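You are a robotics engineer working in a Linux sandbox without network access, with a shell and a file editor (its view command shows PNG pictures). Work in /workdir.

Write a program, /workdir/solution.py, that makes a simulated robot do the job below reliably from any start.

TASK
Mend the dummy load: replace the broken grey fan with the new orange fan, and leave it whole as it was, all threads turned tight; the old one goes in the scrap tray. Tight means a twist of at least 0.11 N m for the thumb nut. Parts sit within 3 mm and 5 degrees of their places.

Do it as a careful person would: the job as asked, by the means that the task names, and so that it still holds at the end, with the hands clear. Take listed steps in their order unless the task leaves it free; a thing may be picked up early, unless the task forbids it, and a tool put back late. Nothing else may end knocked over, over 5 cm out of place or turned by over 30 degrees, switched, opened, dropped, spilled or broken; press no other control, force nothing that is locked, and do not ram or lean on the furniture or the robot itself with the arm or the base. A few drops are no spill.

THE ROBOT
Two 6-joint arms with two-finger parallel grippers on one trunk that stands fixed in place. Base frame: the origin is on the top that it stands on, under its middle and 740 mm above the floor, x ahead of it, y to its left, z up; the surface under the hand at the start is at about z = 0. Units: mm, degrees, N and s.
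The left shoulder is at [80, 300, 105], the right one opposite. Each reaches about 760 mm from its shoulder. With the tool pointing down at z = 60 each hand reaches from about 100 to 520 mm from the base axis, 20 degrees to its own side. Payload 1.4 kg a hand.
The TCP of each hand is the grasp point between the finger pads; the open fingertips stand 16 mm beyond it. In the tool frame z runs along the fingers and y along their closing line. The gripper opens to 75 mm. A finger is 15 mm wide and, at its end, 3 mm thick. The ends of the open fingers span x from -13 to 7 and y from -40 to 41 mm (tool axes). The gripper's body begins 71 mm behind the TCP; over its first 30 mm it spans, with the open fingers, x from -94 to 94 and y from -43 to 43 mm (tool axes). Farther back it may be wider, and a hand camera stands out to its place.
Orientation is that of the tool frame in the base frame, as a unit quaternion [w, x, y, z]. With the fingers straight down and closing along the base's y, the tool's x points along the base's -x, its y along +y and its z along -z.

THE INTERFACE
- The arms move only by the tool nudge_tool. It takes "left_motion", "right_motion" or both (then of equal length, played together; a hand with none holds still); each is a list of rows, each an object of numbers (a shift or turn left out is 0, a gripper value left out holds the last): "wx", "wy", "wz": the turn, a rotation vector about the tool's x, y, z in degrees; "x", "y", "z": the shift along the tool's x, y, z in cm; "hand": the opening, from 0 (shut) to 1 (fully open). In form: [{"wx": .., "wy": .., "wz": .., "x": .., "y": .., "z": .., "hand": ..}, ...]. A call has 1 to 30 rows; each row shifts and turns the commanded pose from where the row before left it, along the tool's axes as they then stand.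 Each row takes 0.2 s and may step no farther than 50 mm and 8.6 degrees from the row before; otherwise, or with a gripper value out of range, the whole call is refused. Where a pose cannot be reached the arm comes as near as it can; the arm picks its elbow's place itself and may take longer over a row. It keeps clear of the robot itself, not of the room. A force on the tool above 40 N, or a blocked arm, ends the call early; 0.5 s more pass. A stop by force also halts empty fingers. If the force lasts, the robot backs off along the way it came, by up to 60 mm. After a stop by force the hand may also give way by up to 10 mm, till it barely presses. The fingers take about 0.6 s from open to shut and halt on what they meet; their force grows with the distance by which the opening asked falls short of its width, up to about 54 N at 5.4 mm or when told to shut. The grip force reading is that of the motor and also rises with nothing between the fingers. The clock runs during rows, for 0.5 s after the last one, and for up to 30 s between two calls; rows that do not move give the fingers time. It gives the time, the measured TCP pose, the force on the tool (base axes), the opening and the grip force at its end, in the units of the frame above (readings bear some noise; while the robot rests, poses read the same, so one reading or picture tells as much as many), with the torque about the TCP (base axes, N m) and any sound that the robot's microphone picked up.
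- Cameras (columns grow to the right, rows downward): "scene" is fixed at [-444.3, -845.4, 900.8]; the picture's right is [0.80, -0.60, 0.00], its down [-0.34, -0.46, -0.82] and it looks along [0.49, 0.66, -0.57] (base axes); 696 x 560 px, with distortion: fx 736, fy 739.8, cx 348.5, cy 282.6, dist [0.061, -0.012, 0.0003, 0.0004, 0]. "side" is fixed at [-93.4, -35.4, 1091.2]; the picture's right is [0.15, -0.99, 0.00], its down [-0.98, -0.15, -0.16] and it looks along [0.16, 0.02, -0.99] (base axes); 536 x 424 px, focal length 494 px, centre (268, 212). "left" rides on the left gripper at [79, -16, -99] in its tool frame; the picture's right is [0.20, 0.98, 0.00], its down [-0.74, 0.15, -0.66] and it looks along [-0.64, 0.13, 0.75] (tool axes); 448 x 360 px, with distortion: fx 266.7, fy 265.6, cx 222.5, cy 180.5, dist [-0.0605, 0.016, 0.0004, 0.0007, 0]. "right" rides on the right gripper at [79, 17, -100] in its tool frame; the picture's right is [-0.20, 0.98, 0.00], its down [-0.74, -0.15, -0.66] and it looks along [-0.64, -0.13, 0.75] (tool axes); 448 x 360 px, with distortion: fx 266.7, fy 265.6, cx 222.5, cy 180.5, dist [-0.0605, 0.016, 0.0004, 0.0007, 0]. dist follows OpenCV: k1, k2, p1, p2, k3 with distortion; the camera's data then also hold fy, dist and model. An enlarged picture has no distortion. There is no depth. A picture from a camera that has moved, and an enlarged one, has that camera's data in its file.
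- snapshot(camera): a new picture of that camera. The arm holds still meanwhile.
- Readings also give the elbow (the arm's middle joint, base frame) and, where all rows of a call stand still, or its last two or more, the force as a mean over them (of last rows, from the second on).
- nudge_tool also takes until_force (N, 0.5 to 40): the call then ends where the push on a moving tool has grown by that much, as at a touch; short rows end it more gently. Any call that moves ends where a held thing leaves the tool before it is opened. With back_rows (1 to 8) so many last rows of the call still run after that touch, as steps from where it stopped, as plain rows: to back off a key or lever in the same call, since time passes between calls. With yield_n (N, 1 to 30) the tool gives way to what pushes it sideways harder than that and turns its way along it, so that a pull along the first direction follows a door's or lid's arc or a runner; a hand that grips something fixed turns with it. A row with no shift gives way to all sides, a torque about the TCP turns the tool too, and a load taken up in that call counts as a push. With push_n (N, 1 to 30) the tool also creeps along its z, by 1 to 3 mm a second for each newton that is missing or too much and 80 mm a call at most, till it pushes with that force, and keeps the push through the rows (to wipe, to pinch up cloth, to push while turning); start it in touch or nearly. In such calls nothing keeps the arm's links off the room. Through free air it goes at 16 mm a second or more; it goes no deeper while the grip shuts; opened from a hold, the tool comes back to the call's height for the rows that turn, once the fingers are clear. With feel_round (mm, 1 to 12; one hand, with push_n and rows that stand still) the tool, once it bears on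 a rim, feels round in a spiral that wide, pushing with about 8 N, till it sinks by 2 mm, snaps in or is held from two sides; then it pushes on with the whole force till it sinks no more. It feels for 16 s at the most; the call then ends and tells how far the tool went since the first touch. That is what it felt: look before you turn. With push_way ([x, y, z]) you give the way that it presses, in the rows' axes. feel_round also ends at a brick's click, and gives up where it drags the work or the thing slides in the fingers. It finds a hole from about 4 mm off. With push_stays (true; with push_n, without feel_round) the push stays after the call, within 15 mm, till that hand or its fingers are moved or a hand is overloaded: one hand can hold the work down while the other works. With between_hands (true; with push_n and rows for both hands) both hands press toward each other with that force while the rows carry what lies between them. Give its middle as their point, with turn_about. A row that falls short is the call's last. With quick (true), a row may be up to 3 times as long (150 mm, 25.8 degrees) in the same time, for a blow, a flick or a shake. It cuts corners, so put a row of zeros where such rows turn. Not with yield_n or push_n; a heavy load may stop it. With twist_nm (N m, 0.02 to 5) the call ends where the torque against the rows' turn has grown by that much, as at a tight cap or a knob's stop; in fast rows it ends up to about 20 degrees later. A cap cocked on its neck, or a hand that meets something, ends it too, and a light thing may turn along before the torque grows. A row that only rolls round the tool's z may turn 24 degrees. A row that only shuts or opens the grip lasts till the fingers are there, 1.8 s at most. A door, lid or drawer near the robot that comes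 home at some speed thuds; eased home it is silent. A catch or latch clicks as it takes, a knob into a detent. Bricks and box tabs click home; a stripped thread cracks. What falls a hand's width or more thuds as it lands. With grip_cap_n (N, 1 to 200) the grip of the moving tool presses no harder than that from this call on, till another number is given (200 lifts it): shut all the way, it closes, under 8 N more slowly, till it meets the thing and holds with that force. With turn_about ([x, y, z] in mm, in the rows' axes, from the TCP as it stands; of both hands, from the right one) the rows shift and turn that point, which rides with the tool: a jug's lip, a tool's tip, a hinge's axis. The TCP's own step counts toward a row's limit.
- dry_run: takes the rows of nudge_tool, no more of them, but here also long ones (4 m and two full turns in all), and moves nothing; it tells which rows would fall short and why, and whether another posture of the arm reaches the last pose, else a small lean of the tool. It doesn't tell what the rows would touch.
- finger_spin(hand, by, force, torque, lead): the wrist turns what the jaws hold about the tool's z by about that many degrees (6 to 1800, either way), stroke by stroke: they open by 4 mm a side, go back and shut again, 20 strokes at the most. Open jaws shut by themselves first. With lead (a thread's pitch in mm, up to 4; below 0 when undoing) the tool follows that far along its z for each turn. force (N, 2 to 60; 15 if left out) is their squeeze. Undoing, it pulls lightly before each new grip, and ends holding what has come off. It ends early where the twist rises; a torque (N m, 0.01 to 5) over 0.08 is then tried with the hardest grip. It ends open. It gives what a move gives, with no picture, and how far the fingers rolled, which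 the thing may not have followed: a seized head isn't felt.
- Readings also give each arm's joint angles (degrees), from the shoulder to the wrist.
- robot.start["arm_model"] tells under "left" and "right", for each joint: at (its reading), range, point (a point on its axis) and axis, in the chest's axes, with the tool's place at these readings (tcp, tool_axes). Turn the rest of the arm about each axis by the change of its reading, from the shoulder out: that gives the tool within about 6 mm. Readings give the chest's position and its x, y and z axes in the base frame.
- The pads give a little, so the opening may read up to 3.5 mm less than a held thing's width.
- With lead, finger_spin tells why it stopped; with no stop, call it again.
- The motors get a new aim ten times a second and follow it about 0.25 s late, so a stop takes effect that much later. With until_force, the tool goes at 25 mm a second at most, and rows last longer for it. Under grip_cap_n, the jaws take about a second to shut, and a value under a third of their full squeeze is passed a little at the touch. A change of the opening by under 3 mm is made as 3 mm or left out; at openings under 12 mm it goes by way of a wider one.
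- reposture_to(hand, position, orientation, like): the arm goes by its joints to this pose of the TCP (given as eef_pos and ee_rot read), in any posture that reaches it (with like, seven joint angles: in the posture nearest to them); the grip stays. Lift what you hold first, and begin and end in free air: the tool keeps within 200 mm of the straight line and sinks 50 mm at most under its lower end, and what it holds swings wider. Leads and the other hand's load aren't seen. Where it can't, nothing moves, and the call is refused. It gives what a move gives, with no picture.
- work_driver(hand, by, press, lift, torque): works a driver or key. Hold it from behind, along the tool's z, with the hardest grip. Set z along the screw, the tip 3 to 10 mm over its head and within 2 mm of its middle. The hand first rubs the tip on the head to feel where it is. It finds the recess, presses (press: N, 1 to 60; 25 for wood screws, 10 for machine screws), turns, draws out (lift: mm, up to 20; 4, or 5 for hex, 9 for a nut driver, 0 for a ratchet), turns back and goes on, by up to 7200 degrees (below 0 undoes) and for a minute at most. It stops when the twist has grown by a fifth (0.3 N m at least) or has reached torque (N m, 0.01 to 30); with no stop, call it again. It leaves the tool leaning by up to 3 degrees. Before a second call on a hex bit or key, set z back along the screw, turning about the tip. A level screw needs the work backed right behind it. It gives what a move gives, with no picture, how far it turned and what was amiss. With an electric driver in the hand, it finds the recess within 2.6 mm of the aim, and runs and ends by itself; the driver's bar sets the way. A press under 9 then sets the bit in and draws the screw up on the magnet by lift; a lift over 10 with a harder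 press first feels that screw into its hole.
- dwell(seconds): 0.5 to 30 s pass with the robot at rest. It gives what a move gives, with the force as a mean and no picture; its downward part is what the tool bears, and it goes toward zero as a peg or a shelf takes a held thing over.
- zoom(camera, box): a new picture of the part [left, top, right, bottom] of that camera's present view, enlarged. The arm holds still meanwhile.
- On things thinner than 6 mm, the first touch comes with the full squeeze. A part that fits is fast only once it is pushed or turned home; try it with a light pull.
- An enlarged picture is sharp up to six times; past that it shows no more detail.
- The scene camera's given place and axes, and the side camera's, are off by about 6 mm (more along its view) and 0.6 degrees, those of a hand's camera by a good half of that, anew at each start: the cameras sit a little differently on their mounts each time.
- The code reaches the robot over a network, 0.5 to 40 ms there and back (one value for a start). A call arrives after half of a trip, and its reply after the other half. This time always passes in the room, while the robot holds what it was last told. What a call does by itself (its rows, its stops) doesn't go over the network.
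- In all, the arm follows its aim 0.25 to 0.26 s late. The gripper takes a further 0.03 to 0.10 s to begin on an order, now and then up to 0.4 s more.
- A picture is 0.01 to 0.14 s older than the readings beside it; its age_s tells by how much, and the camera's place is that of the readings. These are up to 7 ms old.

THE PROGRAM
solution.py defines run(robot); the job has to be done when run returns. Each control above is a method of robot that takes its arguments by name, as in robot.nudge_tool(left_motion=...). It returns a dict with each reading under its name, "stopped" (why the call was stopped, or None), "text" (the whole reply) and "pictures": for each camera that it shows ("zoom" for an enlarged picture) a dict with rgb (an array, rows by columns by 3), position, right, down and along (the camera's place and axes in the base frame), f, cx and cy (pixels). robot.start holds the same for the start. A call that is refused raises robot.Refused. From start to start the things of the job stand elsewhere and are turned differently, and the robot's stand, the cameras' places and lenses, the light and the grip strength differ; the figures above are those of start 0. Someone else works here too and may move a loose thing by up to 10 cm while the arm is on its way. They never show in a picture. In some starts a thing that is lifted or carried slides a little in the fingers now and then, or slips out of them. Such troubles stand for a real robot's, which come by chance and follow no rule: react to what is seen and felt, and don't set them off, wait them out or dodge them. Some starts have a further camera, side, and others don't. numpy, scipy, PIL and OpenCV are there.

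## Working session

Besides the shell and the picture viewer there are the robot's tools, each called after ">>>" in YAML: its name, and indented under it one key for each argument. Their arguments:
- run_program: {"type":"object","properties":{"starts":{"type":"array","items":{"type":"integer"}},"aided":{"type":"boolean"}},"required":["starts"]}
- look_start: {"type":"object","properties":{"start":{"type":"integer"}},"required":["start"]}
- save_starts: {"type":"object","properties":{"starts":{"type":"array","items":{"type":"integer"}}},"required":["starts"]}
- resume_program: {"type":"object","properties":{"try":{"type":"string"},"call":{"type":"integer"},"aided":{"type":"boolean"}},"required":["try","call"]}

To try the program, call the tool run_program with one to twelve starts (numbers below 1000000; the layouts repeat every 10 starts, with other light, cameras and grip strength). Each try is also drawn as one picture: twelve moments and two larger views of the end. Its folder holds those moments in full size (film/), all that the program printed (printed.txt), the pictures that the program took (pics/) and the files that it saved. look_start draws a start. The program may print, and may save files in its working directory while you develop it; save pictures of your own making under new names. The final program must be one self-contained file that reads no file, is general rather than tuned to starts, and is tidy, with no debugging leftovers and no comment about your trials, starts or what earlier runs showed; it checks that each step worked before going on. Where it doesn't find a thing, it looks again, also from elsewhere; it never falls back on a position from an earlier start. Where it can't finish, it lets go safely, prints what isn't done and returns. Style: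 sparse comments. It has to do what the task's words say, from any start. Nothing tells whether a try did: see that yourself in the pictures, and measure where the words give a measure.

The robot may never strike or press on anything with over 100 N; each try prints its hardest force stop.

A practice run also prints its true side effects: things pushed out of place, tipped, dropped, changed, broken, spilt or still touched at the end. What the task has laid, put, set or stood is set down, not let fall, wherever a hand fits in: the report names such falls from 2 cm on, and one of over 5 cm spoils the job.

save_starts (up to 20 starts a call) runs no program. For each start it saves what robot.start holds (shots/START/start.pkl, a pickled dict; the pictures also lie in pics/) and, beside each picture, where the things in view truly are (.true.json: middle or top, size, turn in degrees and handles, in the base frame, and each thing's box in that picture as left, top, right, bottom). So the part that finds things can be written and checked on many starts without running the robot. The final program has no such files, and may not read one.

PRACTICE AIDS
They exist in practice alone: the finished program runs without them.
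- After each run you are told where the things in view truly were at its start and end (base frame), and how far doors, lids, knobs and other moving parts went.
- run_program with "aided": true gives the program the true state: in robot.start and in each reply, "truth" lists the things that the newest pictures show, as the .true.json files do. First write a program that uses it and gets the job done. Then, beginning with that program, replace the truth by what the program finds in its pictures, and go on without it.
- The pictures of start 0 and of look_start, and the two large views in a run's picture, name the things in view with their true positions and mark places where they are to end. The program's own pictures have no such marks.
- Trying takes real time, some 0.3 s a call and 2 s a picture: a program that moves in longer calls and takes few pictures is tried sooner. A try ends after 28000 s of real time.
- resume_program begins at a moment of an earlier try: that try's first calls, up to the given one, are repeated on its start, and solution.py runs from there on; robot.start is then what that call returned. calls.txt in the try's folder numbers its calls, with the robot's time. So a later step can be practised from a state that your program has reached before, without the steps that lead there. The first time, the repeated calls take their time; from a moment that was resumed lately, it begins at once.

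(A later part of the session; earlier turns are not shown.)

```bash
cd /workdir; cat dev/p0_head.py dev/p1*.py | head -420
```

```text
"""Replaces the fan of the dummy load.

The fixed cameras tell roughly where things are. Every grasp and every fit is then guided by the hand's
camera: edge models of the parts are fitted to its pictures, which gives their poses relative to the fingers.
Lengths are in mm, angles in degrees, poses are 4x4 matrices in the base frame.
"""
import itertools

import cv2
import numpy as np
from scipy.spatial import ConvexHull
from scipy.spatial.transform import Rotation

norm = np.linalg.norm
UP = np.array([0.0, 0.0, 1.0])


class Trouble(Exception):
    pass


class NoWay(Trouble):
    pass


class Lost(Trouble):
    def __init__(self, thing, why="is not where it was"):
        super().__init__(f"the {thing.name} {why}")
        self.thing = thing


# ---------------------------------------------------------------- geometry

def rot(w):
    return cv2.Rodrigues(np.radians(np.asarray(w, float)))[0]


def rotvec(R):
    return np.degrees(Rotation.from_matrix(R[..., :3, :3]).as_rotvec())


def pose(p=(0, 0, 0), R=None):
    T = np.eye(4)
    T[:3, 3] = p
    if R is not None:
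        T[:3, :3] = R
    return T


def flat(x, y, z=0.0, yaw=0.0):
    return pose((x, y, z), rot((0, 0, yaw)))


def down(x, y, z, yaw=0.0):
    return pose((x, y, z), rot((0, 0, yaw)) @ np.diag([-1.0, 1.0, -1.0]))


def turns(x, y, z, step=30):
    return np.array([flat(x, y, z, a) for a in range(0, 360, step)])


def inv(T):
    return pose(-T[:3, :3].T @ T[:3, 3], T[:3, :3].T)


def apply(T, P):
    return np.asarray(P, float) @ T[:3, :3].T + T[:3, 3]


def shifted(T, d):
    return pose(d) @ T


def raised(T, z):
    return shifted(T, (0, 0, z))


def turned(T, w, about):
    R = rot(w)
    return pose(about - R @ about, R) @ T


def gap(A, B):
    """Shift and turn that lead from pose A to pose B."""
    return np.concatenate([B[..., :3, 3] - A[..., :3, 3], rotvec(B[..., :3, :3] @ A[..., :3, :3].swapaxes(-1, -2))], -1)


def yaw_of(T):
    return np.degrees(np.arctan2(T[1, 0] - T[0, 1], T[0, 0] + T[1, 1]))


def wrap(a, period=360.0):
    return (a + period / 2) % period - period / 2


def unit(v):
    return v / np.maximum(norm(v, axis=-1, keepdims=True), 1e-9)


def nearest_rotation(M):
    u, _, v = np.linalg.svd(M)
    return u @ v


# ---------------------------------------------------------------- pictures and edge models

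class Picture:
    def __init__(self, data):
        self.rgb = np.asarray(data["rgb"], np.float32)
        self.size = np.array(self.rgb.shape[1::-1])
        axes = np.array([data["right"], data["down"], data["along"]]).T
        self.T = pose(data["position"], nearest_rotation(axes))
        self.f = np.array([data["f"], data.get("fy", data["f"])])
        self.c = np.array([data["cx"], data["cy"]]) - 0.5
        self.dist = np.array(data.get("dist", np.zeros(5)), float)
        self.smooth = cv2.GaussianBlur(self.rgb, (0, 0), 0.7)

    @property
    def eye(self):
        return self.T[:3, 3]

    def depth(self, P):
        return (P - self.eye) @ self.T[:3, 2]

    def project(self, P):
        Q = (np.asarray(P, float) - self.eye) @ self.T[:3, :3]
        x, y = np.moveaxis(np.clip(Q[..., :2] / np.maximum(Q[..., 2:], 1.0), -3, 3), -1, 0)
        k1, k2, p1, p2, k3 = self.dist
        r2 = np.minimum(x * x + y * y, 2.0)
        k = 1 + r2 * (k1 + r2 * (k2 + r2 * k3))
        return np.stack([x * k + 2 * p1 * x * y + p2 * (r2 + 2 * x * x),
                         y * k + 2 * p2 * x * y + p1 * (r2 + 2 * y * y)], -1) * self.f + self.c

    def ray(self, uv):
        q = ((np.asarray(uv, float) - self.c) / self.f).reshape(-1, 1, 2)
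        q = cv2.undistortPoints(q, np.eye(3), self.dist).reshape(-1, 2)
        return unit(np.c_[q, np.ones(len(q))] @ self.T[:3, :3].T).reshape(np.shape(uv)[:-1] + (3,))

    def at_height(self, uv, z):
        d = self.ray(uv)
        return self.eye + d * (z - self.eye[2]) / np.minimum(d[..., 2:], -1e-3)

    def inside(self, uv, margin=2):
        return np.all((uv >= margin) & (uv <= self.size - 1 - margin), -1)

    def colours(self, uv, image=None):
        m = np.asarray(uv, np.float32).reshape(len(uv), -1, 2)
        image = self.smooth if image is None else image
        out = cv2.remap(image, m, None, cv2.INTER_LINEAR, borderMode=cv2.BORDER_REPLICATE)
        return out.reshape(np.shape(uv)[:-1] + image.shape[2:])


class Solid:
    """A convex body, given by its corner points."""

    def __init__(self, points):
        self.points = np.asarray(points, float)
        self.planes = np.unique(ConvexHull(self.points).equations.round(5), axis=0)

    def crossed(self, eye, P, far=1.0, grow=0.0):
        """Which of the sight lines from eye to P (up to far times that length) pass through the body."""
        slope = (P - eye) @ self.planes[:, :3].T
        slope[np.abs(slope) < 1e-9] = 1e-9
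        t = (grow - self.planes[:, 3] - self.planes[:, :3] @ eye) / slope
        enter = np.where(slope < 0, t, 0).max(1)
        return enter < np.minimum(np.where(slope > 0, t, np.inf).min(1), far)

    def outline(self, eye, step):
        """Points on the silhouette, with its direction and the way inward."""
        middle = self.points.mean(0)
        w = unit(middle - eye)
        u = unit(np.cross(w, (0.31, 0.83, 0.46)))
        d = self.points - eye
        flatten = np.c_[d @ u, d @ np.cross(w, u)] / np.maximum(d @ w, 1.0)[:, None]
        a = self.points[cv2.convexHull((1000 * flatten).astype(np.float32), returnPoints=False)[:, 0]]
        e = np.roll(a, -1, 0) - a
        length = np.maximum(norm(e, axis=1), 1e-9)
        end = np.cumsum(length)
        s = np.arange(step / 2, end[-1], step)
        i = np.searchsorted(end, s)
        P = a[i] + e[i] * (1 - (end[i] - s) / length[i])[:, None]
        return P, unit(e[i]), unit(middle - P)


def box(x, y, z):
    return Solid(list(itertools.product(x, y, z)))


def circle(x, y, z, r, n):
    a = (np.arange(n) + 0.5) * 2 * np.pi / n
    return np.c_[x + r * np.cos(a), y + r * np.sin(a), np.full(n, float(z))]


def lathe(x, y, profile, n=32):
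    return Solid(np.vstack([circle(x, y, z, r, n) for r, z in profile]))


# How the colour changes across an edge, going inward; the shorter the vector, the more any change will do.
BRIGHT = (0.58, 0.58, 0.58)
DARK = (-0.58, -0.58, -0.58)
DULL = (-0.3, -0.15, -0.15)
WARM = (0.75, 0.0, -0.66)
BRASSY = (0.45, 0.0, -0.4)
REDDER = (0.85, -0.37, -0.37)
GREENER = (-0.75, 0.1, -0.65)
ANY = (0.0, 0.0, 0.0)


class Model:
    def __init__(self, centre=(0, 0, 0)):
        self.centre = np.array(centre, float)
        self.solids, self.outlines, self.see_through, self.patches = [], [], [], []
        self.marks = np.zeros((0, 16))

    @property
    def points(self):
        return np.vstack([s.points for s in self.solids])

    def body(self, solid, colour=None, step=3.0, weight=1.0, union=()):
        self.solids.append(solid)
        if colour is not None:
            self.outlines.append((solid, colour, step, weight, union))
        return solid

    def mark(self, P, along, inward, colour, weight=1.0, wall=0):
        """wall: 1 or -1 where a wall below the edge faces inward or outward; the edge counts while that is hidden."""
        columns = [np.broadcast_to(v, P.shape) for v in (P, along, inward, colour)]
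        self.marks = np.vstack([self.marks, np.c_[np.hstack(columns), np.full(len(P), weight), wall * columns[2]]])

    def line(self, a, b, inward, colour, step=3.0, weight=1.0, wall=0):
        a, b = np.array(a, float), np.array(b, float)
        n = max(1, round(norm(b - a) / step))
        self.mark(a + np.outer((np.arange(n) + 0.5) / n, b - a), unit(b - a), inward, colour, weight, wall)

    def rectangle(self, x, y, z, colour, step=3.0, weight=1.0, wall=0):
        for i, sign in ((0, 1), (1, -1)):
            self.line((x[0], y[i], z), (x[1], y[i], z), (0, sign, 0), colour, step, weight, wall)
            self.line((x[i], y[0], z), (x[i], y[1], z), (sign, 0, 0), colour, step, weight, wall)

    def ring(self, x, y, z, r, colour, n, weight=1.0, wall=0):
        P = circle(x, y, z, r, n)
        inward = unit((x, y, z) - P)
        self.mark(P, np.cross(inward, UP), inward, colour, weight, wall)

    def plus(self, other, T):
        """This model with another one standing at T."""
        both = Model(self.centre)
        moved = {s: Solid(apply(T, s.points)) for s in other.solids}
        both.solids = self.solids + list(moved.values())
        both.see_through = self.see_through + [moved[s] for s in other.see_through]
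        both.outlines = self.outlines + [(moved[s], c, step, w, [moved[u] for u in union])
                                         for s, c, step, w, union in other.outlines]
        m, R = other.marks, T[:3, :3].T
        both.marks = np.vstack([self.marks, np.c_[apply(T, m[:, :3]), m[:, 3:6] @ R, m[:, 6:9] @ R, m[:, 9:13],
                                                 m[:, 13:] @ R]])
        return both

    def edges(self, X, eye, others=()):
        """The edge points that are in sight: place, direction, way inward, colour change, weight."""
        e = apply(inv(X), eye)
        sight = unit(e - self.marks[:, :3])
        rows = [self.marks[(np.sum(self.marks[:, 13:] * sight, 1) < 0.05) & (np.abs(sight[:, 2]) > 0.2), :13]]
        for solid, colour, step, weight, union in self.outlines:
            P, along, inward = solid.outline(e, step)
            free = np.ones(len(P), bool)
            for s in union:
                if s is not solid:
                    free &= ~s.crossed(e, P, np.inf, 0.3)
            rows.append(np.c_[P, along, inward, np.tile((*colour, weight), (len(P), 1))][free])
        E = np.vstack(rows)
        for s in self.solids:
            hidden = s.crossed(e, E[:, :3], 1.0, -0.25)
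            if s in self.see_through:
                outside = (E[:, :3] @ s.planes[:, :3].T + s.planes[:, 3]).max(1) > -0.2
                hidden &= outside | (unit(e - E[:, :3])[:, 2] < 0.3)
            E = E[~hidden]
        return E[~covered(eye, apply(X, E[:, :3]), others)]

    def belied(self, pic, X, others):
        """Whether a patch (points, the way it faces, its warmth of colour) shows in the wrong colour."""
        for P, facing, warmth in self.patches:
            P = apply(X, P)
            uv = pic.project(P)
            seen = pic.inside(uv) & ~covered(pic.eye, P, others) & (unit(pic.eye - P) @ X[:3, :3] @ facing > 0.4)
            if seen.mean() > 0.5:
                red, _, blue = np.median(pic.colours(uv[seen]), 0)
                if abs(np.clip((red - blue) / (red + blue + 1), 0, 0.3) - warmth) > 0.2:
                    return True
        return False


def covered(eye, P, bodies, grow=1.0, far=1.0):
    """Which of the points lie behind any of the bodies, each a model and its pose."""
    hit = np.zeros(len(P), bool)
    for model, X in bodies:
        e, Q = apply(inv(X), eye), apply(inv(X), P)
        for solid in model.solids:
            hit |= solid.crossed(e, Q, far, grow)
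    return hit


def in_picture(pic, E, X, margin=2):
    """The edge points that lie in the picture, their pixels and their inward normals there."""
    P = apply(X, E[:, :3])
    uv = pic.project(P)
    t = pic.project(P + 0.2 * E[:, 3:6] @ X[:3, :3].T) - uv
    n = unit(t[:, ::-1] * (1, -1))
    n *= np.where(np.sum(n * (pic.project(P + 0.2 * E[:, 6:9] @ X[:3, :3].T) - uv), 1) < 0, -1, 1)[:, None]
    keep = pic.inside(uv, margin) & (pic.depth(P) > 20) & (norm(t, axis=1) * pic.depth(P) > 0.03 * pic.f[0])
    return E[keep], uv[keep], n[keep]


def response(change, colour):
    return np.sum(change * colour, -1) + 0.7 * (1 - norm(colour, axis=-1)).clip(0) * norm(change, axis=-1)


def find_edges(pic, E, uv, n, reach):
    """Seeks each edge along its normal: how far off it lies, and how clear it is (0 to 1)."""
    s = np.arange(-np.ceil(reach) - 2, np.ceil(reach) + 2.1, 0.5)
    line = uv[:, None] + s[:, None] * n[:, None]
    side = (n[:, ::-1] * (1, -1))[:, None]
    profile = sum(pic.colours(line + k * side) for k in (-1.2, 0, 1.2)) / 3
    r = response(profile[:, 4:] - profile[:, :-4], E[:, None, 9:12])
    s = s[2:-2]
    peak = (r[:, 1:-1] >= r[:, :-2]) & (r[:, 1:-1] > r[:, 2:])
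    merit = np.where(peak, np.sqrt(np.maximum(r[:, 1:-1], 0)) * np.exp(-0.7 * (s[1:-1] / reach) ** 2), 0)
    i, k = np.arange(len(E)), merit.argmax(1) + 1
    a, b, c = r[i, k - 1], r[i, k], r[i, k + 1]
    offset = s[k] + 0.25 * np.clip((a - c) / np.minimum(a - 2 * b + c, -1e-6), -2, 2)
    return offset, np.where(merit.max(1) > 0, np.clip((b - 3.0) / 12.0, 0, 1), 0)


class Fit:
    """A model's pose X, the share of its edges that were found there, and the covariance of shift and turn."""

    def __init__(self, X, share=0.0, count=0, cov=None):
        self.X, self.share, self.count = X, share, count
        self.cov = np.eye(6) * 1e4 if cov is None else cov
        # How many more edges were found than chance would give.
        self.evidence = (share - 0.35) * count


def fit(pics, model, X, spread, reaches=(4, 2.5, 1.5, 1.0), others=(), prior=None):
    """Fits the model to pictures taken from one place. spread: the prior's covariance; reaches in mm."""
    prior = X if prior is None else prior
    prior_info = np.linalg.inv(spread if np.ndim(spread) == 2 else np.diag(np.square(spread)))
    at = pose(model.centre)
    for reach in reaches:
        seen = model.edges(X, pics[0].eye, others)
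        scale = max(pics[0].depth(apply(X, model.centre)), 50.0)
        found = []
        for pic in pics:
            E, uv, n = in_picture(pic, seen, X)
            if len(E):
                px = max(reach * pic.f[0] / scale, 1.5)
                offset, clear = find_edges(pic, E, uv, n, px)
                found.append((pic, E, uv + offset[:, None] * n, n, clear, px))
        count = sum(len(f[1]) for f in found)
        if count < 8:
            return Fit(X)
        for _ in range(4):
            H, g = prior_info.copy(), prior_info @ gap(X @ at, prior @ at)
            centre, good, total = apply(X, model.centre), 0.0, 0.0
            for pic, E, target, n, clear, px in found:
                P = apply(X, E[:, :3])
                uv = pic.project(P)
                G = np.stack([np.sum((pic.project(P + 0.1 * d) - uv) * n, 1) * 10 for d in np.eye(3)], 1)
                J = np.c_[G, np.radians(np.cross(P - centre, G))]
                r = np.sum((target - uv) * n, 1)
                fine = np.hypot(0.5, 0.12 * pic.f[0] / scale)
                sigma = max(fine, 0.25 * px)
                w = 0.5 * E[:, 12] * clear / (1 + (r / sigma) ** 2) ** 2 / sigma ** 2
                H += (J.T * w) @ J
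                g += (J.T * w) @ r
                good += np.sum(E[:, 12] * np.minimum(2 * clear, 1) * np.exp(-0.25 * (r / fine) ** 2))
                total += E[:, 12].sum()
            d = np.linalg.solve(H, g)
            X = shifted(turned(X, d[3:], centre), d[:3])
    return Fit(X, good / total / (1 + model.belied(pics[0], X, others)), count, np.linalg.inv(H))


def sweep(pic, model, poses, radius, others=(), keep=3):
    """Slides the model, in each of the poses, over the picture by up to radius (mm); gives the best matches."""
    scale = pic.f[0] / max(pic.depth(apply(poses[0], model.centre)), 50.0)
    steps, most = (20, 260) if len(poses) < 100 else (13, 130)
    step = max(1.0, 0.8 * scale, radius * scale / steps)
    image = cv2.GaussianBlur(pic.rgb, (0, 0), 0.8 * step)
    gx, gy = (cv2.Sobel(image, cv2.CV_32F, *d, scale=step / 4) for d in ((1, 0), (0, 1)))
    gradient = np.concatenate([gx, gy], 2)
    k = int(radius * scale / step)
    grid = np.stack(np.meshgrid(np.arange(-k, k + 1), np.arange(-k, k + 1)), -1) * step
    matches = []
    for X in poses:
        E, uv, n = in_picture(pic, model.edges(X, pic.eye, others), X, -radius * scale / 2)
        if len(E) < 8:
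            continue
        pick = np.linspace(0, len(E) - 1, min(len(E), most)).astype(int)
        E, uv, n = E[pick], uv[pick], n[pick].astype(np.float32)
        at = np.rint(uv[:, None] + grid.reshape(1, -1, 2)).astype(int)
        ok = pic.inside(at, 1)
        G = gradient[np.clip(at[..., 1], 0, pic.size[1] - 1), np.clip(at[..., 0], 0, pic.size[0] - 1)]
        nx, ny = n[:, :1, None], n[:, 1:, None]
        across = response(G[..., :3] * nx + G[..., 3:] * ny, E[:, None, 9:12].astype(np.float32))
        along = norm(G[..., 3:] * nx - G[..., :3] * ny, axis=-1)
        r = np.clip((across - 0.7 * along) / 14, 0, 1) * ok
        score = (E[:, 12] @ r / (0.7 * E[:, 12] @ ok + 0.3 * E[:, 12].sum())).reshape(grid.shape[:2]).astype(np.float32)
        peaks = np.argwhere(score >= cv2.dilate(score, np.ones((5, 5))))
        middle = uv.mean(0)
        for i, j in sorted(peaks, key=lambda p: -score[tuple(p)])[:keep]:
            matches.append((score[i, j], X, middle, middle + grid[i, j]))
    best = []
    for score, X, a, b in sorted(matches, key=lambda m: -m[0]):
        Y = turned(X, np.degrees(np.cross(pic.ray(a), pic.ray(b))), pic.eye)
        if all(norm(gap(Y, Z) / (4, 4, 4, 8, 8, 8)) > 1 for Z in best):
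            best.append(Y)
        if len(best) == keep:
            break
    return best
```

```bash
cd /workdir; sed -n 1,420p dev/p8_job.py
```

```text
# ---------------------------------------------------------------- the job

CLEAR = 16.0


def heading(T):
    """The yaw of a tool that points down."""
    return np.degrees(np.arctan2(-T[0, 1], T[1, 1]))


def outward(arm, bearing, reach, z, roll=0.0):
    b = np.radians(bearing)
    return down(*arm.chain.base + reach * np.array([np.cos(b), np.sin(b)]), z, bearing + roll)


class Job:
    def __init__(self, robot):
        self.robot = robot
        self.arms = [Arm(robot, side) for side in ("left", "right")]
        self.hands = {arm.side: arm for arm in self.arms}
        self.fixed = [camera for camera in robot.start["pictures"] if camera not in self.hands]
        self.room = Room(self.arms)
        self.eyes = Eyes(self.arms)
        self.main = None

    # Finding

    def survey(self):
        room = self.room
        pics = {camera: Picture(data) for camera, data in self.robot.start["pictures"].items()}
        colours = [table_colour(pic, ground(8, 0, (0, 400), (-350, 350))) for pic in pics.values()]
        colours = [colour for colour in colours if colour is not None]
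        if not colours:
            raise Trouble("the table cannot be made out")
        room.table_colour = np.median(colours, 0)
        room.table = table_outline([pics[camera] for camera in self.fixed], room.table_colour)
        room.leaflet.X = find_leaflet(list(pics.values()), room.table_colour, room.table)
        for thing in (room.load, room.tray, room.new):
            self.seek(thing, pics if not any(arm.calibrated for arm in self.arms) else None)

    def photograph(self, camera, view=None, points=None):
        if camera in self.hands:
            return self.hands[camera].picture(points)
        return photograph(self.robot, camera, view, points)

    def seek(self, thing, pics=None):
        """Finds a thing anew: with the cameras as they stand, then with a hand's camera from other places."""
        room = self.room
        last = room.where(thing)
        thing.X = thing.seat = None
        strayed = last is not None and thing in room.parts
        P = ground(20).reshape(-1, 3)
        P = P[within(room.table, P) & (np.min([norm(P[:, :2] - arm.chain.base, axis=1) for arm in self.arms], 0) < 600)]

        def prior(Q):
            if last is None:
                return np.ones(len(Q))
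            return 0.05 + 1 / (1 + (norm(Q[:, :2] - last[:2, 3], axis=1) / 120) ** 4)

        chance, visited, finds = prior(P), [], []
        cameras = [a.side for a in self.arms if last is not None and norm(gap(a.tool, last)[:2]) < 250] + self.fixed
        for attempt in range(10):
            candidates = []
            for camera, pic in (pics or {camera: self.photograph(camera) for camera in cameras}).items():
                masks = tints(pic, room.table_colour)
                bare, seen = sampled(pic, P[:, None], masks["table"])
                chance[((bare > 0.9) & seen)[:, 0]] *= 0.05
                visited.append(pic.eye)
                for twin in () if thing is room.new else room.twins(thing):
                    corners = pic.project(apply(room.where(twin), twin.model.points))
                    cv2.fillConvexPoly(masks[thing.tint[0]], cv2.convexHull(np.int32(corners)), 0)
                found = spots(pic, masks, thing, room)
                found[:, 0] *= prior(found[:, 1:])
                trust = 1.0 if camera in self.fixed else 10.0 if self.hands[camera].calibrated else 0.2
                candidates += [(trust * score, score, x, y, camera, pic) for score, x, y in sorted(found.tolist())[-3:]]
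            for rank, (_, score, x, y, camera, pic) in enumerate(sorted(candidates, key=lambda c: -c[0])[:3 + strayed]):
                likely = self.identify(thing, camera, pic, x, y, strayed and camera in self.hands and rank < 2)
                near = norm(P[:, :2] - (x, y), axis=1) < 45
                chance[near] += 10 * (score + 0.5 * bool(likely)) / (1 + attempt) ** 2
                # A stray part may lie anyhow; only a hand's camera shows that well enough.
                finds += [] if strayed and camera in self.fixed else likely
                if any(find[0] > (0.7 if thing in room.parts else 0.5) for find in finds):
                    break
            if finds and max(find[0] for find in finds) > (0.65 - 0.05 * attempt) * strayed:
                _, thing.X, thing.doubt = max(finds, key=lambda find: find[0])
                if thing is room.load:
                    self.eyes.move_anchor(thing.X, thing.doubt)
                    self.choose_main()
                if thing is room.guard:
                    thing.X = min(thing.X @ turns(0, 0, 0, thing.period), key=lambda X: norm(gap(X, last)[3:]))
                return
            pics, cameras = None, [self.go_and_see(P, chance, visited).side] + (self.fixed if attempt % 3 == 0 else [])
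        thing.X = last
        raise Lost(thing, "cannot be found")

    def identify(self, thing, camera, view, x, y, anyhow):
        """Takes a closer look at a spot of the thing's colour. Lists how it may lie there: likeness, pose, doubt."""
        room, arm, height = self.room, self.hands.get(camera), thing.tint[1]
        model, finds = room.assembly() if thing is room.load else thing.model, []
        for floor in FLOORS if thing in room.parts else (0,):
            p = view.at_height(view.project((x, y, height)), floor + height) - height * UP
            if floor and min(abs(room.floor(thing, p + d) - floor) for d in circle(0, 0, 0, 8, 6)) > 2:
                continue
            corners = [p + d for z in (0, model.points[:, 2].max()) for d in circle(0, 0, z, thing.radius + 30, 8)]
            pic = self.photograph(camera, view, corners)
            radius, others, fits = min(thing.radius + 10, 40), arm.in_the_way() if arm else (), []
            masks = tints(pic, room.table_colour)
            for k, rest in enumerate(thing.rests if arm or thing in room.nuts else thing.rests[:1]):
                yaws = range(0, thing.period, 6) if abs(rest[2, 2]) > 0.9 else range(0, 360, 12)
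                f = recognise(pic, model, [flat(*p, a) @ rest for a in yaws], radius, others)
                X = f.X @ inv(rest)
                X = turned(X, np.degrees(np.cross(X[:3, 2], UP)), pic.eye) if arm else X
                fits.append((f.share - 0.02 * bool(k), f, flat(*X[:2, 3], floor, yaw_of(X)) @ rest))
            if anyhow and max(likeness for likeness, *_ in fits + finds) < 0.7:
                f = recognise(pic, model, [shifted(X, p) for X in thing.attitudes()], radius - 8, others, 10)
                f = recognise(pic, model, [f.X, *(f.X @ turn for turn in thing.alike)], 8, others, 10)
                fits.append((f.share - 0.08, f, f.X))
            for likeness, f, X in fits:
                likeness *= np.sqrt(min(f.count / len(model.edges(f.X, pic.eye)) / 0.7, 1))
                own, orange = (tinted(pic, masks[tint], thing, f.X, others) for tint in (thing.tint[0], "orange"))
                coloured = own > 0.15 and (thing is not room.old or orange < 0.1)
                say('identify', thing.name, camera, p, likeness, f.count, X[:3, 3], tilt_of(X), yaw_of(X), own, orange, 1 * room.could_lie(thing, X))
                if likeness > 0.5 and (thing not in room.parts or coloured and room.could_lie(thing, X)):
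                    finds.append((likeness, X, (max(VAGUE[0], 0.06 * norm(pic.eye - p)), VAGUE[1]) if arm else VAGUE))
        return finds

    def go_and_see(self, P, chance, visited):
        """Takes a hand to a new place, from where its camera sees the likeliest of the points."""
        room, views = self.room, []
        for arm in self.arms:
            poses = np.array([outward(arm, b, r, 155, roll) for b in range(-100, 101, 20) for r in (190, 260, 320, 370)
                              for roll in range(-100, 101, 40)])
            Q = arm.chain.solve(poses)
            ok = arm.slack(Q) > 4
            ok[ok] = room.clearance(arm, Q[ok], arm.width, arm.held, wary=True) > 20
            ok[ok] = room.overhang(arm, Q[ok]) < 15
            for T in poses[ok]:
                camera = T @ arm.mount
                x, y, z = apply(inv(camera), P).T
                shown = (np.abs(x) < 0.6 * z) & (y > -0.55 * z) & (y < np.where(np.abs(x) < 0.18 * z, 0.1, -0.15) * z)
                gain = chance @ (shown / (1 + (z / 450) ** 4)) / (1 + norm(gap(arm.tool, T)) / 500)
                views.append((gain * min(norm(visited - camera[:3, 3], axis=1).min() / 80, 1), arm, T, shown))
        for _, arm, T, shown in sorted(views, key=lambda view: -view[0])[:5]:
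            try:
                self.travel(arm, T, None if arm.held else 75)
            except NoWay:
                continue
            chance[shown] *= 0.3
            return arm
        raise Trouble("no hand can get to a place to look from")

    # Measuring

    def look(self, arm, thing):
        """Measures a thing that stands about where it was last seen."""
        room = self.room
        host = room.load if thing.seat is not None else thing
        alike = () if host.doubt == KNOWN else host.alike
        if host is room.load:
            x, y, yaw = self.eyes.anchor
            least = host.least if alike else host.least - 0.1
            X = self.eyes.measure(arm, room.assembly(), flat(x, y, 0, yaw), None, alike, least)
        else:
            guess, play = room.level(thing), (0.6, 8 if thing.fallen else 0.25)
            if room.askew(thing):
                guess, play = thing.X, (4, 8)
            others = room.neighbours(thing, guess[:3, 3]) if thing in room.parts else ()
            X = self.eyes.measure(arm, thing.model, guess, thing.doubt, alike, thing.least, *play, others)
        if X is None:
            raise Lost(host)
        host.X, host.doubt = X, KNOWN
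        return room.where(thing)

    def in_tray(self, thing):
        p = apply(inv(self.room.tray.X), self.room.where(thing)[:3, 3])
        return thing.in_hand is None and np.all(np.abs(p) < (60, 50, 30))

    def on_table(self, thing):
        room = self.room
        return thing.in_hand is None and room.foot(thing)[2, 3] < 9 and not (room.askew(thing) or self.in_tray(thing))

    def look_in_hand(self, arm):
        if not (self.eyes.in_hand(arm) or self.eyes.in_hand(arm, (5, 8))):
            raise Trouble(f"the {arm.held.name} cannot be made out in the fingers")

    def look_on_load(self, arm, thing):
        """Measures how a part sits on the load: shift and turn from where it belongs."""
        room = self.room
        L = self.look(arm, room.load)
        guess = L @ thing.seat
        pic = arm.picture(apply(guess, thing.model.points), 8)
        spread = np.diag(np.square([0.4, 0.4, 3, 0.7, 0.7, 1.5]))
        f = self.eyes.match([pic], thing.model, guess, spread, arm.in_the_way() + [(room.assembly(thing), L)], 0.5)
        e = gap(thing.home, inv(L) @ f.X)
        if f.share < 0.5 or norm(e[:2]) > 3:
            thing.seat, thing.X = None, guess
            raise Lost(thing)
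        if thing in room.nuts:
            thing.seat = raised(thing.home, np.clip(e[2] - 0.4, 0, THREAD))
        else:
            thing.seat = thing.home @ flat(*e[:2], 0, e[5])
        return e

    # Moving

    def travel(self, arm, T, width=None):
        if not arm.calibrated:
            self.wake(arm)
        other, goal = self.room.other(arm), arm.chain.solve(T)
        if other.tool[1, 3] / other.chain.base[1] < 0.5 or self.room.apart(arm, goal[None], other.joints)[0] < 50:
            self.rest(other, goal)
        try:
            path = self.room.route(arm, T, width or arm.width)
        except NoWay:
            self.room.bar(arm, T)
            raise
        self.check(arm, T, arm.follow(path, 2, width=width))

    def slide(self, arm, T, step=10.0):
        self.check(arm, T, arm.go(T, step))

    def check(self, arm, T, stopped):
        if stopped == SHORT:
            self.room.bar(arm, T)
            raise NoWay("a place is out of the arm's reach")
        if stopped:
            raise Trouble("the arm met something on its way")

    def wake(self, arm):
        if arm.tool[2, 3] < 140:
            self.lift(arm, 145 - arm.tool[2, 3])
        arm.calibrate()

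    def lift(self, arm, by):
        """Raises the hand by that much, or as far as it goes."""
        poses = np.array([raised(arm.tool, z) for z in np.linspace(by, 0, 8)])
        reached = arm.slack(arm.chain.solve(poses, np.tile(arm.joints, (8, 1)))) > 1
        if reached.any():
            arm.go(poses[reached.argmax()], 12)

    def rest(self, arm, q):
        """Takes the hand up and out of the way of the other arm, which is to stand at q."""
        room, side = self.room, np.sign(arm.chain.base[1])
        poses = np.array([outward(arm, side * b, r, z)
                          for b in range(-50, 31, 10) for r in (180, 240) for z in (155, 125)])
        Q = arm.chain.solve(poses)
        poses, Q = poses[arm.slack(Q) > 3], Q[arm.slack(Q) > 3]
        merit = room.clearance(arm, Q, 75).clip(None, 40) + room.apart(arm, Q, q).clip(None, 100) / 2
        T = poses[np.argmax(merit - 5 * room.overhang(arm, Q) + poses[:, :3, 3] @ (0, side / 10, 0.1))]
        if norm(gap(arm.tool, T)[:3]) > 20 and arm.follow(room.route(arm, T, arm.width)):
            raise Trouble("the arm met something on its way")

    def bear_down(self, arm, T):
        """Lowers the tool to about T until what it holds rests on something."""
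        for depth in (3, 6, 10, 14):
            self.slide(arm, raised(T, -depth), 4)
            if arm.tool[2, 3] > T[2, 3] - depth + 1.8:
                return
        raise Trouble("there is nothing to set it on")

    # Taking and putting

    def rise(self, X):
        """How far a thing at X is lifted before it is carried off."""
        return max(STUD_TOP + 12 - X[2, 3], 12.0) + 40 * norm(X[2, :2]) if X[2, 3] > 40 else 40.0

    def merits(self, thing, poses):
        """For each arm and each grasp, its merit at the best of the poses; deep grasps are better."""
        tools, rise = poses[:, None] @ thing.grasps, max(self.rise(poses[0]), 35)
        return np.array([self.room.merit(arm, tools, thing, rise).max(0) + 0.5 * (arm is self.main)
                         for arm in self.arms]) - (thing.rest @ thing.grasps)[:, 2, 3] / 20

    def plan(self, thing, goals, loss):
        """An arm and a grasp that serve both where the thing is and at a goal; None if that loses too much merit."""
        here, there = self.merits(thing, self.room.where(thing)[None]), self.merits(thing, goals)
        i, k = np.unravel_index(np.argmax(here + there), here.shape)
        if here[i, k] + there[i, k] > here.max() + there.max() - loss:
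            return self.arms[i], thing.grasps[k]

    def relay(self, thing, goals):
        """Poses on the table where the thing can be put so that a new grasp takes it to one of the goals."""
        room, X = self.room, self.room.where(thing)
        first, second = (m > m.max() - 1.5 for m in (self.merits(thing, X[None]), self.merits(thing, goals)))
        spots = room.free_spots(thing)
        far = sum(np.min([norm(spots - a.chain.base, axis=1) for a, ok in zip(self.arms, oks) if ok.any()]
                         + [np.full(len(spots), 999)], 0).clip(300) ** 2 for oks in (first, second))
        best, most = None, -np.inf
        for x, y in spots[np.argsort(far / 300 + norm(spots - X[:2, 3], axis=1) / 5)[:12]]:
            poses = turns(x, y, 0) @ thing.rest
            there = [room.merit(a, poses[:, None] @ thing.grasps, thing, 40) + (a is self.main) for a in self.arms]
            leave, take = (np.max([np.where(ok, m, -np.inf).max(1) for m, ok in zip(there, oks)], 0)
                           for oks in (first, second))
            merit = leave + take
            if merit.max() > most + 0.3:
                best, most = poses[merit > merit.max() - 0.3], merit.max()
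        if best is None and room.make_do():
            return self.relay(thing, goals)
        if best is None:
            raise Trouble(f"no hand can bring the {thing.name} to its place")
        return best

    def parking(self, thing, arm):
        room, base = self.room, arm.chain.base
        spots = room.free_spots(thing)
        middle = arm.tool[:2, 3] if room.load.X is None else room.load.X[:2, 3]
        cost = norm(spots - middle, axis=1) + 3 * np.abs(norm(spots - base, axis=1) - 265).clip(35)
        # The ground between the arms stays free for handing things on.
        cost += 3 * (430 - norm(spots - base * (1, -1), axis=1)).clip(0, 70) + 3 * (130 - spots[:, 0]).clip(0)
        points = np.c_[spots, np.full(len(spots), 10)]
        cost -= 2 * room.distance(points, [thing]).clip(0, thing.radius + 70)
        cost -= 1.5 * room.distance(points, [room.load, room.tray, *room.parts], 130.0)
        grasp = inv(thing.in_hand) if arm.held is thing else thing.grasps[0]
        for least, share in ((1.5, 0.3), (-5, 0)):
            for x, y in spots[np.argsort(cost)[:200]]:
                poses = turns(x, y, 0) @ thing.rest
                if np.mean(room.merit(arm, poses @ grasp, thing, 40) > least) > share:
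                    return poses
        raise Trouble(f"there is no room to put the {thing.name} down")

    def reach_round(self, arm, thing, grasp):
        """Brings the open fingers round the thing; False if it turns out to lie otherwise than thought."""
        room = self.room
        X = room.where(thing)
        over = apply(X, thing.model.points)[:, 2].max() + 36 - (X @ grasp)[2, 3]
        self.travel(arm, raised(X @ grasp, max(self.rise(X), 35, over * (thing.seat is None))), thing.opening)
        if norm(gap(X, self.look(arm, thing)) / (12, 12, 12, 20, 20, 10)) > 1:
            return False
        for height in (24, 0):
            T = raised(room.where(thing) @ grasp, height)
            self.slide(arm, T)
            for _ in range(3):
                T = raised(self.look(arm, thing) @ grasp, height)
                if norm(gap(arm.tool, T) / (1.5, 1.5, 2, 2, 2, 1.5)) < 1:
                    break
                arm.settle(T, (0.8, 0.8, 1.0, 1, 1, 0.8), tries=2)
                if height:
                    break
        if norm(gap(arm.tool, T) / (4, 4, 4, 5, 5, 5)) > 1:
            raise Trouble(f"the fingers do not get round the {thing.name}")
        return True

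    def take(self, arm, thing, grasp):
        room = self.room
        if not self.reach_round(arm, thing, grasp):
            return
        tool = arm.tool
        arm.grip(0, 40)
        # The scrap fan may as well be held across its plug.
        if not -4.5 < arm.width - thing.width < (9 if thing is room.old and thing.seat is None else 2):
            arm.grip(thing.opening)
            raise Lost(thing if thing.seat is None else room.load)
        if thing.seat is not None and not self.comes_off(arm, 18 if thing is room.old else 8):
            arm.grip(thing.opening)
            raise Trouble(f"the {thing.name} does not come off")
        self.pick_up(arm, thing, tool)

    def free_up(self, thing):
        """Lifts a thing out of a corner with whatever grip there is room for, and lays it on open ground."""
        room, tools = self.room, []
        for yaw in range(0, 360, 10):
            T = down(*apply(thing.X, thing.model.centre), yaw)
            _, across, deep = apply(inv(T) @ thing.X, thing.model.points).T
            touch = max(deep[side * across > np.max(side * across) - 1.5].min() for side in (1, -1))
            if np.ptp(across) < thing.opening - 6:
                tools.append(T @ pose((0, (across.max() + across.min()) / 2, touch - 9)))
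        merits = [(merit, arm, T) for arm in self.arms if tools
                  for merit, T in zip(room.merit(arm, np.array(tools), thing, 40), tools)]
        merit, arm, T = max(merits, key=lambda m: m[0], default=(-np.inf, None, None))
        if np.isinf(merit) and not room.make_do():
            raise Lost(thing, "lies where no hand gets at it")
        if np.isfinite(merit) and self.reach_round(arm, thing, inv(thing.X) @ T):
            T, X = arm.tool, thing.X
            arm.grip(0, 20)
            arm.held, thing.in_hand = thing, inv(T) @ X
            self.slide(arm, raised(T, self.rise(X)), 6)
            T = self.best_goal(arm, self.parking(thing, arm)) @ inv(thing.in_hand)
            self.travel(arm, raised(T, 40))
            self.slide(arm, raised(T, 14))
            self.bear_down(arm, raised(T, 6))
            raise Lost(self.let_go(arm))

    def comes_off(self, arm, most=6):
        """Pulls ever harder, up to about that force (N), and tells if the hand rose freely."""
        T = arm.tool
        for pull in range(5, 18, 3):
            stopped = arm.go(raised(T, pull), 3, still=2)
            force = -arm.reply[arm.side + "_wrist_force"][2]
            say('pull', pull, arm.tool[2, 3] - T[2, 3], arm.reply[arm.side + '_wrist_force'])
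            if not stopped and force < 6 and arm.tool[2, 3] > T[2, 3] + 2.5:
                return True
            if stopped or force > most:
                break
        arm.go(T, 5)
        return False

    def pick_up(self, arm, thing, tool):
        """Lifts the thing, which the fingers gripped with the tool at that pose."""
        X = self.room.where(thing)
        arm.held, thing.seat, thing.in_hand = thing, None, inv(tool) @ X
        thing.in_hand[1, 3] = 0
        self.slide(arm, raised(tool, self.rise(X)), 6)
        try:
            self.look_in_hand(arm)
        except Trouble:
            self.slide(arm, tool, 6)
            raise Lost(self.let_go(arm))

    def best_goal(self, arm, goals):
        thing = arm.held
        merit = self.room.merit(arm, goals @ inv(thing.in_hand), thing, self.rise(goals[0]))
        return goals[merit.argmax()] if np.isfinite(merit.max()) else None

    def let_go(self, arm):
        arm.resync()
        thing = arm.release()
        arm.grip(thing.opening)
        return thing
```

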